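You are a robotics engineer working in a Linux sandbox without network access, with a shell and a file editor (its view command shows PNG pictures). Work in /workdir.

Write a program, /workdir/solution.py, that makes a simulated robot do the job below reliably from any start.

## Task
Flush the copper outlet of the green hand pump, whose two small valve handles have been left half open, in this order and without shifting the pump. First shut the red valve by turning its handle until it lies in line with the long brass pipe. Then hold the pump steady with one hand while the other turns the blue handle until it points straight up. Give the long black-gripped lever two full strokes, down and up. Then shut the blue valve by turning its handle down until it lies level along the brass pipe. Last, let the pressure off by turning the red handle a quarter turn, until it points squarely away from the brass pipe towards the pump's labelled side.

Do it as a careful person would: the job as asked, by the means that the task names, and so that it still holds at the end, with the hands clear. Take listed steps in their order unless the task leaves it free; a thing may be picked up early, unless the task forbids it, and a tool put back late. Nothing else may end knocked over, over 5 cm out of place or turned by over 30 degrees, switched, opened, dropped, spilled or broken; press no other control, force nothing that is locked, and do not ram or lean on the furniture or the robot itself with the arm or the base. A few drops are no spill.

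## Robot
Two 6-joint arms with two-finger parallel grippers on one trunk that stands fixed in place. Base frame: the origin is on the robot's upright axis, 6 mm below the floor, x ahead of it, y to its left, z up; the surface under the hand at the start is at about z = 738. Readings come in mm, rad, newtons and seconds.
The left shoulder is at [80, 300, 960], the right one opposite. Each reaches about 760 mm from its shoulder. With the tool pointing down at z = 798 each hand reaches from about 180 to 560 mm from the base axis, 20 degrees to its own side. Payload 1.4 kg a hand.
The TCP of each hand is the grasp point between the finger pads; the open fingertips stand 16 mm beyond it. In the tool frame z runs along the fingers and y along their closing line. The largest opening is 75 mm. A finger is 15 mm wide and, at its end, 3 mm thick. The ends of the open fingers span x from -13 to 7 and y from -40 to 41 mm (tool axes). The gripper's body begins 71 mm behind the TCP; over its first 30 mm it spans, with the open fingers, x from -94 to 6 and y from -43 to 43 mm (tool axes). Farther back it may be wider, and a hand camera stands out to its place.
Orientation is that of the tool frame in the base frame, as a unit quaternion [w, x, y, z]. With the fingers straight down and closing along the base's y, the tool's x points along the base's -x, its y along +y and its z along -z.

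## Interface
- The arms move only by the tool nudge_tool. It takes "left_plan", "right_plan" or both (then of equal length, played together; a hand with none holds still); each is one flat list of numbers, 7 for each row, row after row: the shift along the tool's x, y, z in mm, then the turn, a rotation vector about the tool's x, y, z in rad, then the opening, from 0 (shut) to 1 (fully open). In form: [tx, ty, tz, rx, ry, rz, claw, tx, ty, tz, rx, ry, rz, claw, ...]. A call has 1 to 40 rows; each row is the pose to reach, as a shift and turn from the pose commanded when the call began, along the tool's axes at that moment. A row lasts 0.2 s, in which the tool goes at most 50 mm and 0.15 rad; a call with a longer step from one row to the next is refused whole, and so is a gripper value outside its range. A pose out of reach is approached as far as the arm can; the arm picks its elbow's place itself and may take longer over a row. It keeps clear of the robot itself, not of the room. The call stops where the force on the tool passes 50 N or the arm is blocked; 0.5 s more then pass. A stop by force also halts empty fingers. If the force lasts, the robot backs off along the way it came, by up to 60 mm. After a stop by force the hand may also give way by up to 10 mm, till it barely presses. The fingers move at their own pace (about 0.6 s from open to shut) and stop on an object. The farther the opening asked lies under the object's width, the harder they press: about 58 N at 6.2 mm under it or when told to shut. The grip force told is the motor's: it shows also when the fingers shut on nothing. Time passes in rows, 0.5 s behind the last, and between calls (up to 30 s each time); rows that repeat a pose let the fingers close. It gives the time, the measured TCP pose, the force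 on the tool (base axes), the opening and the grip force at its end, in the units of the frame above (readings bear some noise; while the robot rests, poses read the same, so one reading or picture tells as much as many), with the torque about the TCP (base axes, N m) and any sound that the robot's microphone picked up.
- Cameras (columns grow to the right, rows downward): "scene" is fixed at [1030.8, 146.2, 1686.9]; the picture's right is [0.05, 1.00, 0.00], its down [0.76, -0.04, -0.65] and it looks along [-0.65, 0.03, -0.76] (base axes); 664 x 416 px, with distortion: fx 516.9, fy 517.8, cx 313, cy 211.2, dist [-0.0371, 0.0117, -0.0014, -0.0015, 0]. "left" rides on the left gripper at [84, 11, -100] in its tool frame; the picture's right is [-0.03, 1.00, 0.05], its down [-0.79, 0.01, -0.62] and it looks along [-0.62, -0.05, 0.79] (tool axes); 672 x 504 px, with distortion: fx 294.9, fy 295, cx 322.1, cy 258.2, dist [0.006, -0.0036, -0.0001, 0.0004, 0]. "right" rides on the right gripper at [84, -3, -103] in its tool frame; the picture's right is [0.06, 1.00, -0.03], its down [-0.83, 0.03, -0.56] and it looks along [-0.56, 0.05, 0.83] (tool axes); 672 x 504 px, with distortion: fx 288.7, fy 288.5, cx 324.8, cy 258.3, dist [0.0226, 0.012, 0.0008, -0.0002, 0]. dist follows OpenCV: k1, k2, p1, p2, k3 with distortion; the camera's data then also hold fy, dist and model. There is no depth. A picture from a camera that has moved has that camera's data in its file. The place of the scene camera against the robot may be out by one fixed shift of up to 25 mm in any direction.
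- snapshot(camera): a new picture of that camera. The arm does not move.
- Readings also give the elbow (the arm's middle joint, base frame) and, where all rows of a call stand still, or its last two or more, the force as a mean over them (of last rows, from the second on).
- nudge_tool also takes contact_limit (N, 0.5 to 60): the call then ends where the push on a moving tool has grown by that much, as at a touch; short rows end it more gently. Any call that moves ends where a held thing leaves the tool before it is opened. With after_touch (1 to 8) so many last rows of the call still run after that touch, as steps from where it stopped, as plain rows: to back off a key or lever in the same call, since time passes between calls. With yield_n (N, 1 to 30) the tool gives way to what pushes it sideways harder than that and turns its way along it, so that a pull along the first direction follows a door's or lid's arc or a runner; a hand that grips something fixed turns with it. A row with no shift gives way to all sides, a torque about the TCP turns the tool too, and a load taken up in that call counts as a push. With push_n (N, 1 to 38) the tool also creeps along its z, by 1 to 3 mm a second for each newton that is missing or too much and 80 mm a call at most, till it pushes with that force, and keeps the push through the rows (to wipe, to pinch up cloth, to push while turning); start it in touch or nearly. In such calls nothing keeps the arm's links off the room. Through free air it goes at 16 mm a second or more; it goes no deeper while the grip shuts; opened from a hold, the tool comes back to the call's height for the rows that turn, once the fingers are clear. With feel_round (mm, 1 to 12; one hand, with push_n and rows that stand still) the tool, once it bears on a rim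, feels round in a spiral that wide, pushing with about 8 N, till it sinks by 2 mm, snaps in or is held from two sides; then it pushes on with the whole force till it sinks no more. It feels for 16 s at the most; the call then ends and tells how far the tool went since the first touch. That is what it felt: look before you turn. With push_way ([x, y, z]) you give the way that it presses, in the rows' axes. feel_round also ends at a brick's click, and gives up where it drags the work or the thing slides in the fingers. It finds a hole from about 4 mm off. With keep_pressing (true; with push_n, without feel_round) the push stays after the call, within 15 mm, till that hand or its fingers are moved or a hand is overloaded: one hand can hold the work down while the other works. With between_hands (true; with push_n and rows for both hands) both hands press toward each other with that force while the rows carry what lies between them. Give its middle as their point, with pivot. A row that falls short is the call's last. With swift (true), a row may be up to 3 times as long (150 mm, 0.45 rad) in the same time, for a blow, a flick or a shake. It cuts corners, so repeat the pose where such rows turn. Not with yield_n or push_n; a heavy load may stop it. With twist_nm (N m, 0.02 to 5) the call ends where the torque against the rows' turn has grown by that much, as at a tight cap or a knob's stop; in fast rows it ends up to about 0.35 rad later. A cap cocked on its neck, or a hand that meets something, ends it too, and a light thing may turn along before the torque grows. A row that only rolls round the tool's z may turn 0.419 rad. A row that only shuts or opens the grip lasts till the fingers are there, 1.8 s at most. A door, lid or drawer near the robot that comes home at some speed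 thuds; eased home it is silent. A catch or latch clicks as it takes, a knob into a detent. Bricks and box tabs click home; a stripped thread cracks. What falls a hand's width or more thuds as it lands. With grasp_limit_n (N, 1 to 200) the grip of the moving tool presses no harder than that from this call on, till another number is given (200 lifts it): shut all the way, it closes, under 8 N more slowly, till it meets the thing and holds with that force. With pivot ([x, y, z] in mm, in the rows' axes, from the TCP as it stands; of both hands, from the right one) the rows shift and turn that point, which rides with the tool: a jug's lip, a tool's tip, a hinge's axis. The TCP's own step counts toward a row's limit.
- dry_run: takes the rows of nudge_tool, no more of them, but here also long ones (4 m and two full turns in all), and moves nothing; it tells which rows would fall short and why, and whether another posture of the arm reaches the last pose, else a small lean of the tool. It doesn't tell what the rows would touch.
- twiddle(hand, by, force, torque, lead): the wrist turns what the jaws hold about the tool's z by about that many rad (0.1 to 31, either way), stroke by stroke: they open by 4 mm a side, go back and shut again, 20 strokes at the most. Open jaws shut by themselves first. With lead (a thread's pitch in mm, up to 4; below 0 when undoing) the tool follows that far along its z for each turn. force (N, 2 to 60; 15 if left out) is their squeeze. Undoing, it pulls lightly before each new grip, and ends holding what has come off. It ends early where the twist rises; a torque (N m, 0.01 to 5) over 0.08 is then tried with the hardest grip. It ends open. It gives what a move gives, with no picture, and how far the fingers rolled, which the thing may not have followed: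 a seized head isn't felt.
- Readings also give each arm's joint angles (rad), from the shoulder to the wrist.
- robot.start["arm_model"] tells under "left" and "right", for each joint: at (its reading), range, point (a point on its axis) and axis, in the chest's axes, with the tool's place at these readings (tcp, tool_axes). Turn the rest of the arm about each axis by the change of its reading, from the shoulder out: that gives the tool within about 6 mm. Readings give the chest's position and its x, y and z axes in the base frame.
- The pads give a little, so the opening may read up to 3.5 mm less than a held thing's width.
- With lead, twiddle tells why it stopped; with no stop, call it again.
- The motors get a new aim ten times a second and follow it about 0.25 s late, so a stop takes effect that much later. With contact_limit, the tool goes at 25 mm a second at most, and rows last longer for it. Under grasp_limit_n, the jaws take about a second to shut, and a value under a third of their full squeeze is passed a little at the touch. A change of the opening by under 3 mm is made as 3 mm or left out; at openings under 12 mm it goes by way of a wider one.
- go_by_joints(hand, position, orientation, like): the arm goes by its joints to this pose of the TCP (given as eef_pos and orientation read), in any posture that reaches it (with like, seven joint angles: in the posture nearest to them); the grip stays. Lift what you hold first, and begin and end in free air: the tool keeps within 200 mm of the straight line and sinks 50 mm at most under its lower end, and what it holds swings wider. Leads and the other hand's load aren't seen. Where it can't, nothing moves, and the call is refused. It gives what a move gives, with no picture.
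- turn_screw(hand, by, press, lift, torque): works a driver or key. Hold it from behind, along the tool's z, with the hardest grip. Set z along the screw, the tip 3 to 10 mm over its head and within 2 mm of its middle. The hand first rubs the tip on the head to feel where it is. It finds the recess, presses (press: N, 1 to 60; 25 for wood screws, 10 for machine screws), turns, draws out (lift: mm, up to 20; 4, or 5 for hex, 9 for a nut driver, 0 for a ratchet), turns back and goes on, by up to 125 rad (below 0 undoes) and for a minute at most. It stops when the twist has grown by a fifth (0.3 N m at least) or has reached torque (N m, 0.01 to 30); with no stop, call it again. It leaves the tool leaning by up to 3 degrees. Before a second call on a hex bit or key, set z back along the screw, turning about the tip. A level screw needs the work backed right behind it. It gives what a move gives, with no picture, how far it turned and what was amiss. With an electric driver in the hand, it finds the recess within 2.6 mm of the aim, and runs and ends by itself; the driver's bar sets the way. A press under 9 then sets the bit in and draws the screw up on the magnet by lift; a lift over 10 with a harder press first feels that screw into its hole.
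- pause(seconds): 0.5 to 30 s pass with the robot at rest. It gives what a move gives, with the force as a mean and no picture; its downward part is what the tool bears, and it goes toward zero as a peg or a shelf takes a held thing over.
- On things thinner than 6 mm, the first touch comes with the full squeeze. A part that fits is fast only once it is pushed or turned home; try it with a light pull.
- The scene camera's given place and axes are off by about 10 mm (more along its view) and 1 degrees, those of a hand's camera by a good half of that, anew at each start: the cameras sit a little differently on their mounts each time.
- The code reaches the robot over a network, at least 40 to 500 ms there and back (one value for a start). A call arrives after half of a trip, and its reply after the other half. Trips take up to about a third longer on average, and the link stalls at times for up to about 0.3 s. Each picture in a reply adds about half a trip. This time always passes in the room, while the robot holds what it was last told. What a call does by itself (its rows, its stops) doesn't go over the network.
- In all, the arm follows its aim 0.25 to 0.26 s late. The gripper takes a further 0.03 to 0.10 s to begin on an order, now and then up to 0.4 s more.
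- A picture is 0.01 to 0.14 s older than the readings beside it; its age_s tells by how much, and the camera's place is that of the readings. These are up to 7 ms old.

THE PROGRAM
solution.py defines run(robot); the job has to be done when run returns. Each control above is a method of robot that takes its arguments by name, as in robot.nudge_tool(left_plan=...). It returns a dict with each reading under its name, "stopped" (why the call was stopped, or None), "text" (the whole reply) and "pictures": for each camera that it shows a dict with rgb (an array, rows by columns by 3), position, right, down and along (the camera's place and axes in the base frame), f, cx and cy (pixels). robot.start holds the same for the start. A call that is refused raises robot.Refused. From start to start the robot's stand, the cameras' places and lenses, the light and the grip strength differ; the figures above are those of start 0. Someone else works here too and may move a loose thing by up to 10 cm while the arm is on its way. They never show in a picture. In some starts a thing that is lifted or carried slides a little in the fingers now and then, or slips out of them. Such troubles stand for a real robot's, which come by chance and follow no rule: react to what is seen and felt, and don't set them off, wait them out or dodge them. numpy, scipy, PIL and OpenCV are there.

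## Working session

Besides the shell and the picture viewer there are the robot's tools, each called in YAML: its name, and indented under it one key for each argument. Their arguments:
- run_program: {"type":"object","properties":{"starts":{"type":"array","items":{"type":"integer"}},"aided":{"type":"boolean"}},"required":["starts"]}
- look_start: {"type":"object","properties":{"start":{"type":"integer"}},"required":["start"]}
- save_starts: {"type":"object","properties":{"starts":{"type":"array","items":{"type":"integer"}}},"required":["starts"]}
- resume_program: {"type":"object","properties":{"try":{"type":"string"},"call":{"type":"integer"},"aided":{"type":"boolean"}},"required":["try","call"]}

Start 0 reads:
time: 0.0
left_eef_pos: [393.0, 302.1, 890.4]
left_orientation: [-0.008, 0.002, 1.0, 0.004]
left_ft_force: [-0.2, 0.0, -0.3]
left_torque: [0.02, -0.01, 0.01]
left_finger_gap: 75.1
left_grasp_force: 0.0
left_joint angles: [-0.002, 0.461, 0.0, 1.616, 1.08, 1.578, -0.005]
left_elbow: [197.0, 300.0, 1196.0]
right_eef_pos: [397.6, -301.4, 884.4]
right_orientation: [0.002, -0.003, 1.0, -0.004]
right_ft_force: [0.6, -0.4, -1.7]
right_torque: [-0.01, -0.03, 0.0]
right_finger_gap: 75.1
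right_grasp_force: 0.0
right_joint angles: [0.0, 0.468, 0.0, 1.628, 1.042, 1.578, -0.005]
right_elbow: [199.0, -300.1, 1195.8]
chest position: [-0.1, 0.0, 959.9]
chest axes: [[1.0, 0.0, 0.0], [0.0, 1.0, 0.0], [0.0, 0.0, 1.0]]
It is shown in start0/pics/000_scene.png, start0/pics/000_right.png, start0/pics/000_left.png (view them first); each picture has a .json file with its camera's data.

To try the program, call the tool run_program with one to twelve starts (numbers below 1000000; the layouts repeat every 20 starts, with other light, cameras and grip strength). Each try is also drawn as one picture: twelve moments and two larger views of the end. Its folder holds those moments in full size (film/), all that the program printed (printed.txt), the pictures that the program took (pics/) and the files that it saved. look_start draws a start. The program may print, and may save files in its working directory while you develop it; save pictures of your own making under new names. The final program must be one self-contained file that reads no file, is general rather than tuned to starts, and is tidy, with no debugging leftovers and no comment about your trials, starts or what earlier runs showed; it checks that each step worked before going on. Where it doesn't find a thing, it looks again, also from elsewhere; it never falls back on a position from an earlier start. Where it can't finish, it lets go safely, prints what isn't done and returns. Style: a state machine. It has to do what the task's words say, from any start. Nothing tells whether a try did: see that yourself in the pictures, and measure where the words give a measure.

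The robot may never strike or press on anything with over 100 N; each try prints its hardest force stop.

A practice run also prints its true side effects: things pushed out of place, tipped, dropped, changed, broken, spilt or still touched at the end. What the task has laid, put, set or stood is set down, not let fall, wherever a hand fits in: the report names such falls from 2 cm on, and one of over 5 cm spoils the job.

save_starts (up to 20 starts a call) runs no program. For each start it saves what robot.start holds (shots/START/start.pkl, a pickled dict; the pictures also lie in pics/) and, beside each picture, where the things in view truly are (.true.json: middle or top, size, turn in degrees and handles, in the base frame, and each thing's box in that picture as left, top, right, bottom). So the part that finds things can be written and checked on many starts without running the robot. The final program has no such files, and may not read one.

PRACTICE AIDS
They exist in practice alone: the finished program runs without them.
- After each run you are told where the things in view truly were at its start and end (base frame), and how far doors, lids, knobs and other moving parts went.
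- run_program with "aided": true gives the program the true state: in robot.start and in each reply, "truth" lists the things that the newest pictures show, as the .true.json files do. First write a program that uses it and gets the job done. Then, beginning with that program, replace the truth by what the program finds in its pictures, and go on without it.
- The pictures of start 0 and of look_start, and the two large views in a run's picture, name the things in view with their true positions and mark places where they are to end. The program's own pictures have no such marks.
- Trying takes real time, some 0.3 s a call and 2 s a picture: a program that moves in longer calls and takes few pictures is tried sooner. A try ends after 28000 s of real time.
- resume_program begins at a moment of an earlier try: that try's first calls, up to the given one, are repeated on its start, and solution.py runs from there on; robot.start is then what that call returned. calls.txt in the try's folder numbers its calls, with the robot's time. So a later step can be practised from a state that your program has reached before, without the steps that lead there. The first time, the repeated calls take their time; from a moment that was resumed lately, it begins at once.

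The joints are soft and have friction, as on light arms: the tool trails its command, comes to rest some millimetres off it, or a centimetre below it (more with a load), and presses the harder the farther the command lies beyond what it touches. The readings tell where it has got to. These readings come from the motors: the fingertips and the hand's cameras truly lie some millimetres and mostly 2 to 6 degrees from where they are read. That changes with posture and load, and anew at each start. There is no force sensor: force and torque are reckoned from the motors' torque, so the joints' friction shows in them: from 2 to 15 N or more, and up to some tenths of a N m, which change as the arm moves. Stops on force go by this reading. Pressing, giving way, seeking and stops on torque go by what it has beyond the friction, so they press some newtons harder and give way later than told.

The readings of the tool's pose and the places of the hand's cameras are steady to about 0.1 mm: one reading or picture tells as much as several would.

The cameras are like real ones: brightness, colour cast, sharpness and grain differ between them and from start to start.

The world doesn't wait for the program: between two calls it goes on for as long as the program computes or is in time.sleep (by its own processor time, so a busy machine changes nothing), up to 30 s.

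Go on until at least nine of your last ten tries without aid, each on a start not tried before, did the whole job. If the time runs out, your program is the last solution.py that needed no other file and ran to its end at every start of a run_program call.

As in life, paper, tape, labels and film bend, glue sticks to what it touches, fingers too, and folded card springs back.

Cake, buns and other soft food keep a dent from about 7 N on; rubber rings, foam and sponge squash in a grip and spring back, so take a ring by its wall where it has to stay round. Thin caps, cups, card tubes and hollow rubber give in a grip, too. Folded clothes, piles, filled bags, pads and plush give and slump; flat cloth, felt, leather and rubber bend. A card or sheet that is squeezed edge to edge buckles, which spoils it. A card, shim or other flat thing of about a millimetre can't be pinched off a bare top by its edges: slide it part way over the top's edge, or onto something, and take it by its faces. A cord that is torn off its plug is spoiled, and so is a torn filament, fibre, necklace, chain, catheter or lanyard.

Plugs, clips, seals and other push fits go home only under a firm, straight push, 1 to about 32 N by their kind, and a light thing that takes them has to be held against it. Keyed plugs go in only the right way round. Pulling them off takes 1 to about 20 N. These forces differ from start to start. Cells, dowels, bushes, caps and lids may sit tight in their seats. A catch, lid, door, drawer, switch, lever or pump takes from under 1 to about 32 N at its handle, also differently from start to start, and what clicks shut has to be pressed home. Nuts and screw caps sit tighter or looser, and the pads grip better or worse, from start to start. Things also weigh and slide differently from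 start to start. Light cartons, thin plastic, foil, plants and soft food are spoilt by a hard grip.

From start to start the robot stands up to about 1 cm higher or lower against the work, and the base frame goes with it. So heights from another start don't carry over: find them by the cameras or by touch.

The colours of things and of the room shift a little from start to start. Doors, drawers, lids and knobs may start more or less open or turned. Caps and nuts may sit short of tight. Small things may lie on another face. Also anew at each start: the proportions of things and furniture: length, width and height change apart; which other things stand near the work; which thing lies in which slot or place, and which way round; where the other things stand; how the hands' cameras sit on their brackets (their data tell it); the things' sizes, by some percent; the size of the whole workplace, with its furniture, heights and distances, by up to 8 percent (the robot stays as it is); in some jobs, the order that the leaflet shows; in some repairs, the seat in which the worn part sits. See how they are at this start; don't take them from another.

```bash
cd /workdir && ls -laR . | head -50 && cat start0/pics/*.json
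```

```text
.:
total 16
drwxr-xr-x  4 agent agent 4096 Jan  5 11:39 .
drwxr-xr-x 22 root  root  4096 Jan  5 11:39 ..
drwxr-xr-x  2 agent agent 4096 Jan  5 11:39 pics
drwxr-xr-x  3 agent agent 4096 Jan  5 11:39 start0

./pics:
total 8
drwxr-xr-x 2 agent agent 4096 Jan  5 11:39 .
drwxr-xr-x 4 agent agent 4096 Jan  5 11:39 ..

./start0:
total 12
drwxr-xr-x 3 agent agent 4096 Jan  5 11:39 .
drwxr-xr-x 4 agent agent 4096 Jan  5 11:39 ..
drwxr-xr-x 2 agent agent 4096 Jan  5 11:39 pics

./start0/pics:
total 1256
drwxr-xr-x 2 agent agent   4096 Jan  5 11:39 .
drwxr-xr-x 3 agent agent   4096 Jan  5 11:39 ..
-rw-r--r-- 1 agent agent    272 Jan  1  1970 000_left.json
-rw-r--r-- 1 agent agent 384394 Jan  1  1970 000_left.png
-rw-r--r-- 1 agent agent    273 Jan  1  1970 000_right.json
-rw-r--r-- 1 agent agent 452799 Jan  1  1970 000_right.png
-rw-r--r-- 1 agent agent    274 Jan  1  1970 000_scene.json
-rw-r--r-- 1 agent agent 422471 Jan  1  1970 000_scene.png
{"position": [309.5, 312.5, 991.3], "right": [0.0299, 0.9988, -0.0401], "down": [0.7968, 0.0004, 0.6042], "along": [0.6035, -0.05, -0.7958], "f": 294.9, "cx": 322.1, "cy": 258.2, "fy": 295.0, "dist": [0.006, -0.0036, -0.0001, 0.0004, 0], "model": "radial", "age_s": 0.052}{"position": [312.2, -302.8, 988.8], "right": [-0.0617, 0.9979, 0.0206], "down": [0.8277, 0.0396, 0.5599], "along": [0.5579, 0.0516, -0.8283], "f": 288.7, "cx": 324.8, "cy": 258.3, "fy": 288.5, "dist": [0.0226, 0.012, 0.0008, -0.0002, 0], "model": "radial", "age_s": 0.035}{"position": [1030.8, 146.2, 1686.9], "right": [0.0508, 0.9987, 0.0], "down": [0.7591, -0.0386, -0.6498], "along": [-0.649, 0.033, -0.7601], "f": 516.9, "cx": 313.0, "cy": 211.2, "fy": 517.8, "dist": [-0.0371, 0.0117, -0.0014, -0.0015, 0], "model": "radial", "age_s": 0.095}
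```

View /workdir/start0/pics/000_scene.png

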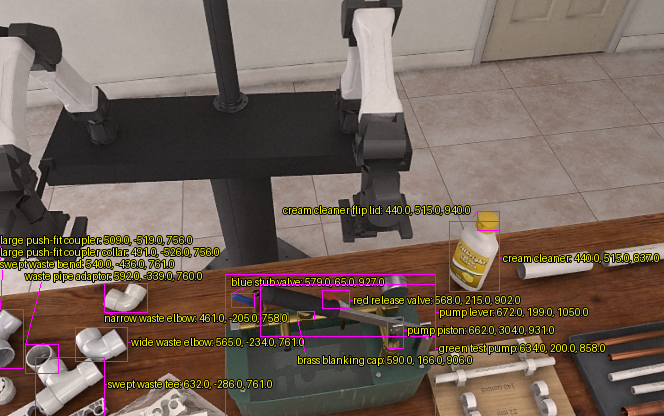

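View /workdir/start0/pics/000_right.png

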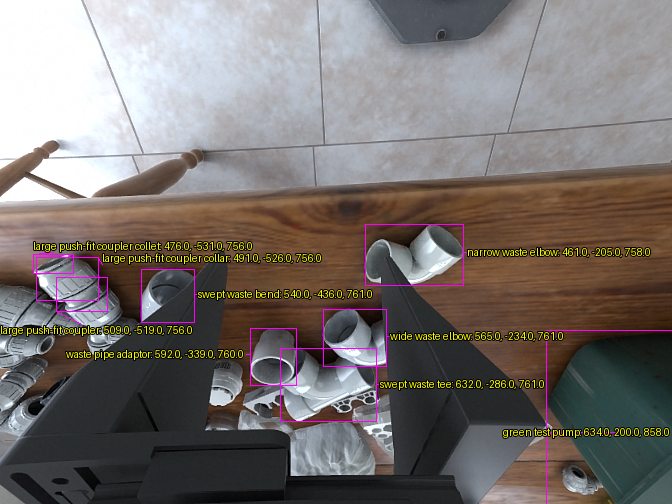

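View /workdir/start0/pics/000_left.png

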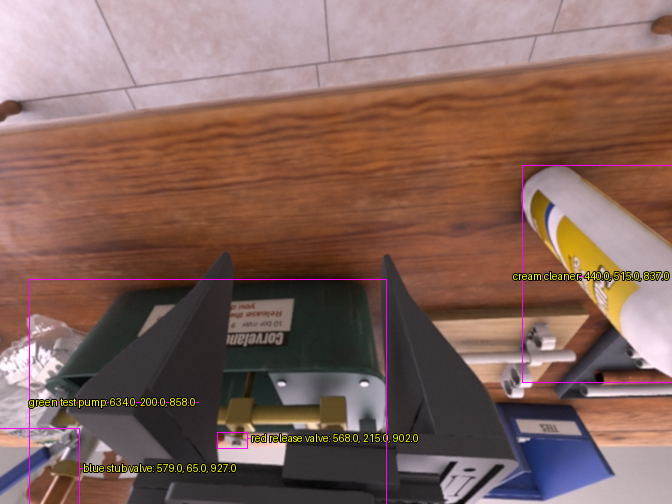

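save_starts:
  starts: [0,1,2,3,4,5,6,7,8,9,10,11,12,13,14,15,16,17,18,19]

```text
shots/0: start.pkl, pics/000_scene.true.json, pics/000_right.true.json, pics/000_left.true.json
shots/1: start.pkl, pics/000_scene.true.json, pics/000_right.true.json, pics/000_left.true.json
shots/2: start.pkl, pics/000_scene.true.json, pics/000_right.true.json, pics/000_left.true.json
shots/3: start.pkl, pics/000_scene.true.json, pics/000_right.true.json, pics/000_left.true.json
shots/4: start.pkl, pics/000_scene.true.json, pics/000_right.true.json, pics/000_left.true.json
shots/5: start.pkl, pics/000_scene.true.json, pics/000_right.true.json, pics/000_left.true.json
shots/6: start.pkl, pics/000_scene.true.json, pics/000_right.true.json, pics/000_left.true.json
shots/7: start.pkl, pics/000_scene.true.json, pics/000_right.true.json, pics/000_left.true.json
shots/8: start.pkl, pics/000_scene.true.json, pics/000_right.true.json, pics/000_left.true.json
shots/9: start.pkl, pics/000_scene.true.json, pics/000_right.true.json, pics/000_left.true.json
shots/10: start.pkl, pics/000_scene.true.json, pics/000_right.true.json, pics/000_left.true.json
shots/11: start.pkl, pics/000_scene.true.json, pics/000_right.true.json, pics/000_left.true.json
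shots/12: start.pkl, pics/000_scene.true.json, pics/000_right.true.json, pics/000_left.true.json
shots/13: start.pkl, pics/000_scene.true.json, pics/000_right.true.json, pics/000_left.true.json
shots/14: start.pkl, pics/000_scene.true.json, pics/000_right.true.json, pics/000_left.true.json
shots/15: start.pkl, pics/000_scene.true.json, pics/000_right.true.json, pics/000_left.true.json
shots/16: start.pkl, pics/000_scene.true.json, pics/000_right.true.json, pics/000_left.true.json
shots/17: start.pkl, pics/000_scene.true.json, pics/000_right.true.json, pics/000_left.true.json
shots/18: start.pkl, pics/000_scene.true.json, pics/000_right.true.json, pics/000_left.true.json
shots/19: start.pkl, pics/000_scene.true.json, pics/000_right.true.json, pics/000_left.true.json
```

```bash
cd /workdir && ls shots/0 shots/0/pics; python3 -c "
import json,pickle
d=json.load(open('shots/0/pics/000_scene.true.json'))
print(json.dumps(d,indent=0)[:100])
for t in (d if isinstance(d,list) else d.items()): print(t)
s=pickle.load(open('shots/0/start.pkl','rb'))
for k,v in s.items():
    if k=='pictures':
        for c,p in v.items(): print(c,{a:(b.shape if a=='rgb' else b) for a,b in p.items()})
    else: print(k,v)
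"; nproc; free -g; python3 -V; pip list 2>/dev/null
```

```text
shots/0:
pics
start.pkl

shots/0/pics:
000_left.json
000_left.png
000_left.true.json
000_right.json
000_right.png
000_right.true.json
000_scene.json
000_scene.png
000_scene.true.json
{
"time_s": 0.0,
"things": [
{
"name": "red release valve",
"centre": [
568.0,
215.0,
902.0
],
"hand
('time_s', 0.0)
('things', [{'name': 'red release valve', 'centre': [568.0, 215.0, 902.0], 'handles': [[565.0, 211.0, 903.0]], 'moves': 'turns', 'axis': [0.0, 0.0, -1.0], 'pivot': [584.0, 234.0, 900.0], 'now': 45.0, 'shut_open': [0.0, 90.0], 'box': [322, 290, 349, 308]}, {'name': 'green test pump', 'centre': [634.0, 200.0, 858.0], 'size': [348.0, 166.0, 241.0], 'yaw': -85.0, 'tilt': 0, 'foot_top_z': [738.0, 979.0], 'box': [225, 274, 435, 423]}, {'name': 'blue stub valve', 'centre': [579.0, 65.0, 927.0], 'handles': [[579.0, 56.0, 936.0]], 'moves': 'turns', 'axis': [-1.0, -0.1, 0.0], 'pivot': [579.0, 88.0, 904.0], 'now': 45.0, 'shut_open': [0.0, 90.0], 'box': [231, 293, 254, 307]}, {'name': 'pump lever', 'centre': [672.0, 199.0, 1050.0], 'handles': [[676.0, 159.0, 1080.0]], 'moves': 'turns', 'axis': [1.0, 0.1, 0.0], 'pivot': [657.0, 357.0, 935.0], 'now': -0.0, 'shut_open': [0.0, 36.0], 'box': [260, 284, 435, 336]}, {'name': 'narrow waste elbow', 'centre': [461.0, -205.0, 758.0], 'size': [64.0, 64.0, 39.0], 'yaw': -25.0, 'tilt': 19, 'foot_top_z': [725.0, 791.0], 'box': [104, 283, 147, 312]}, {'name': 'cream cleaner flip lid', 'centre': [440.0, 515.0, 940.0], 'handles': [[453.0, 498.0, 937.0]], 'moves': 'turns', 'axis': [-0.8, -0.6, 0.0], 'pivot': [429.0, 530.0, 937.0], 'now': -0.0, 'shut_open': [0.0, 150.0], 'box': [477, 211, 499, 230]}, {'name': 'wide waste elbow', 'centre': [565.0, -234.0, 761.0], 'size': [72.0, 72.0, 46.0], 'yaw':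 -54.0, 'tilt': 2, 'foot_top_z': [736.0, 786.0], 'box': [75, 327, 127, 361]}, {'name': 'cream cleaner', 'centre': [440.0, 515.0, 837.0], 'size': [77.0, 44.0, 198.0], 'yaw': 37.0, 'tilt': 0, 'foot_top_z': [738.0, 936.0], 'box': [449, 221, 499, 291]}, {'name': 'waste pipe adaptor', 'centre': [592.0, -339.0, 760.0], 'size': [47.0, 47.0, 44.0], 'yaw': -85.0, 'tilt': 0, 'foot_top_z': [738.0, 782.0], 'box': [25, 344, 58, 373]}, {'name': 'swept waste bend', 'centre': [540.0, -436.0, 761.0], 'size': [91.0, 86.0, 46.0], 'yaw': -136.0, 'tilt': 15, 'foot_top_z': [722.0, 800.0], 'box': [-18, 309, 23, 368]}, {'name': 'brass blanking cap', 'centre': [590.0, 166.0, 906.0], 'size': [31.0, 31.0, 15.0], 'yaw': -85.0, 'tilt': 0, 'foot_top_z': [898.0, 914.0], 'box': [297, 311, 314, 319]}, {'name': 'pump piston', 'centre': [662.0, 304.0, 931.0], 'moves': 'slides', 'axis': [0.0, 0.0, -1.0], 'now': 0.0, 'shut_open': [0.0, 39.0], 'box': [387, 317, 403, 348]}, {'name': 'swept waste tee', 'centre': [632.0, -286.0, 761.0], 'size': [108.0, 82.0, 46.0], 'yaw': -50.0, 'tilt': 0, 'foot_top_z': [738.0, 783.0], 'box': [35, 357, 104, 416]}, {'name': 'large push-fit coupler collet', 'centre': [476.0, -531.0, 756.0], 'handles': [[475.0, -531.0, 769.0]], 'moves': 'slides', 'axis': [0.95, 0.32, 0.0], 'now': -0.0, 'shut_open': [0.0, 1.0]}, {'name': 'large push-fit coupler collar', 'centre': [491.0, -526.0, 756.0], 'handles': [[492.0, -525.0, 756.0]], 'moves': 'turns', 'axis': [0.95, 0.32, 0.0], 'pivot': [492.0, -525.0, 756.0], 'now': -0.0, 'shut_open': [0.0, 90.0], 'box': [-42, 308, -22, 321]}, {'name': 'large push-fit coupler', 'centre': [509.0, -519.0, 756.0], 'size': [11.0, 28.0, 28.0], 'yaw': 18.0, 'tilt': 0, 'foot_top_z': [742.0, 770.0], 'box': [-42, 318, -23, 327]}])
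stopped None
text time: 0.0
left_eef_pos: [393.0, 302.1, 890.4]
left_orientation: [-0.008, 0.002, 1.0, 0.004]
left_ft_force: [-0.2, 0.0, -0.3]
left_torque: [0.02, -0.01, 0.01]
left_finger_gap: 75.1
left_grasp_force: 0.0
left_joint angles: [-0.002, 0.461, 0.0, 1.616, 1.08, 1.578, -0.005]
left_elbow: [197.0, 300.0, 1196.0]
right_eef_pos: [397.6, -301.4, 884.4]
right_orientation: [0.002, -0.003, 1.0, -0.004]
right_ft_force: [0.6, -0.4, -1.7]
right_torque: [-0.01, -0.03, 0.0]
right_finger_gap: 75.1
right_grasp_force: 0.0
right_joint angles: [0.0, 0.468, 0.0, 1.628, 1.042, 1.578, -0.005]
right_elbow: [199.0, -300.1, 1195.8]
chest position: [-0.1, 0.0, 959.9]
chest axes: [[1.0, 0.0, 0.0], [0.0, 1.0, 0.0], [0.0, 0.0, 1.0]]
time 0.0
left_eef_pos [393.0, 302.1, 890.4]
left_orientation [-0.008, 0.002, 1.0, 0.004]
left_ft_force [-0.2, 0.0, -0.3]
left_torque [0.02, -0.01, 0.01]
left_finger_gap 75.1
left_grasp_force 0.0
left_joint angles [-0.002, 0.461, 0.0, 1.616, 1.08, 1.578, -0.005]
left_elbow [197.0, 300.0, 1196.0]
right_eef_pos [397.6, -301.4, 884.4]
right_orientation [0.002, -0.003, 1.0, -0.004]
right_ft_force [0.6, -0.4, -1.7]
right_torque [-0.01, -0.03, 0.0]
right_finger_gap 75.1
right_grasp_force 0.0
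right_joint angles [0.0, 0.468, 0.0, 1.628, 1.042, 1.578, -0.005]
right_elbow [199.0, -300.1, 1195.8]
chest position [-0.1, 0.0, 959.9]
chest axes [[1.0, 0.0, 0.0], [0.0, 1.0, 0.0], [0.0, 0.0, 1.0]]
scene {'position': array([1030.8,  146.2, 1686.9]), 'right': array([0.0508, 0.9987, 0.    ]), 'down': array([ 0.7591, -0.0386, -0.6498]), 'along': array([-0.649 ,  0.033 , -0.7601]), 'f': 516.9, 'cx': 313.0, 'cy': 211.2, 'fy': 517.8, 'dist': array([-0.0371,  0.0117, -0.0014, -0.0015,  0.    ]), 'model': 'radial', 'age_s': 0.095, 'rgb': (416, 664, 3)}
right {'position': array([ 312.2, -302.8,  988.8]), 'right': array([-0.0617,  0.9979,  0.0206]), 'down': array([0.8277, 0.0396, 0.5599]), 'along': array([ 0.5579,  0.0516, -0.8283]), 'f': 288.7, 'cx': 324.8, 'cy': 258.3, 'fy': 288.5, 'dist': array([ 0.0226,  0.012 ,  0.0008, -0.0002,  0.    ]), 'model': 'radial', 'age_s': 0.035, 'rgb': (504, 672, 3)}
left {'position': array([309.5, 312.5, 991.3]), 'right': array([ 0.0299,  0.9988, -0.0401]), 'down': array([7.968e-01, 4.000e-04, 6.042e-01]), 'along': array([ 0.6035, -0.05  , -0.7958]), 'f': 294.9, 'cx': 322.1, 'cy': 258.2, 'fy': 295.0, 'dist': array([ 0.006 , -0.0036, -0.0001,  0.0004,  0.    ]), 'model': 'radial', 'age_s': 0.052, 'rgb': (504, 672, 3)}
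arm_model {'left': {'at': [-0.00227, 0.46077, 0.0, 1.61687, 1.08018, 1.57795, -0.00506], 'range': [[-2.58309, 3.01942], [-1.53589, 2.05949], [0.0, 0.0], [0.03491, 3.05433], [-1.53589, 1.53589], [0.03491, 3.10669], [-2.05949, 2.05949]], 'point': [[60.0, 300.0, -40.9], [80.0, 300.0, 0.0], [80.0, 300.0, 0.0], [197.4, 300.3, 236.5], [440.7, 300.8, 170.0], [479.0, 300.9, 95.4], [438.9, 301.1, 60.7]], 'axis': [[0.0, 0.0, -1.0], [-0.0022, 1.0, 0.0], [0.0, 0.0, 0.0], [-0.0022, 1.0, 0.0], [-0.0022, 1.0, 0.0], [0.9999, 0.0022, -0.0163], [0.0163, -0.0071, 0.9998]], 'slides': [False, False, False, False, False, False, False], 'tcp': [392.8, 302.1, -69.5], 'tool_axes': [[-0.9999, 0.003, 0.0163], [0.0031, 1.0, 0.0071], [-0.0163, 0.0071, -0.9998]]}, 'right': {'at': [0.00017, 0.4674, 0.0, 1.62874, 1.04196, 1.57743, -0.00576], 'range': [[-2.58309, 3.01942], [-1.53589, 2.05949], [0.0, 0.0], [0.03491, 3.05433], [-1.53589, 1.53589], [0.03491, 3.10669], [-2.05949, 2.05949]], 'point': [[60.0, -300.0, -40.9], [80.0, -300.0, 0.0], [80.0, -300.0, 0.0], [199.0, -299.9, 235.7], [441.0, -299.9, 164.7], [480.8, -299.9, 90.8], [441.4, -300.2, 55.4]], 'axis': [[0.0, 0.0, 1.0], [-0.0002, 1.0, 0.0], [0.0, 0.0, 0.0], [-0.0002, 1.0, 0.0], [-0.0002, 1.0, 0.0], [-1.0, -0.0002, -0.0035], [0.0035, -0.0066, -1.0]], 'slides': [False, False, False, False, False, False, False], 'tcp': [397.8, -301.3, -75.7], 'tool_axes': [[-1.0, -0.006, -0.0034], [-0.006, 1.0, -0.0066], [0.0035, -0.0066, -1.0]]}}
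2
               total        used        free      shared  buff/cache   available
Mem:               3           0           3           0           0           3
Swap:              0           0           0
Python 3.13.15
```

```bash
cd /workdir && python3 -c "
from PIL import Image
for k in range(2):
  W=Image.new('RGB',(664*3,416*4))
  for i in range(10):
    W.paste(Image.open(f'shots/{i+10*k}/pics/000_scene.png'),(664*(i%3),416*(i//3)))
  W.save(f'pics/all{k}.png')
"
```

```text
(no output)
```

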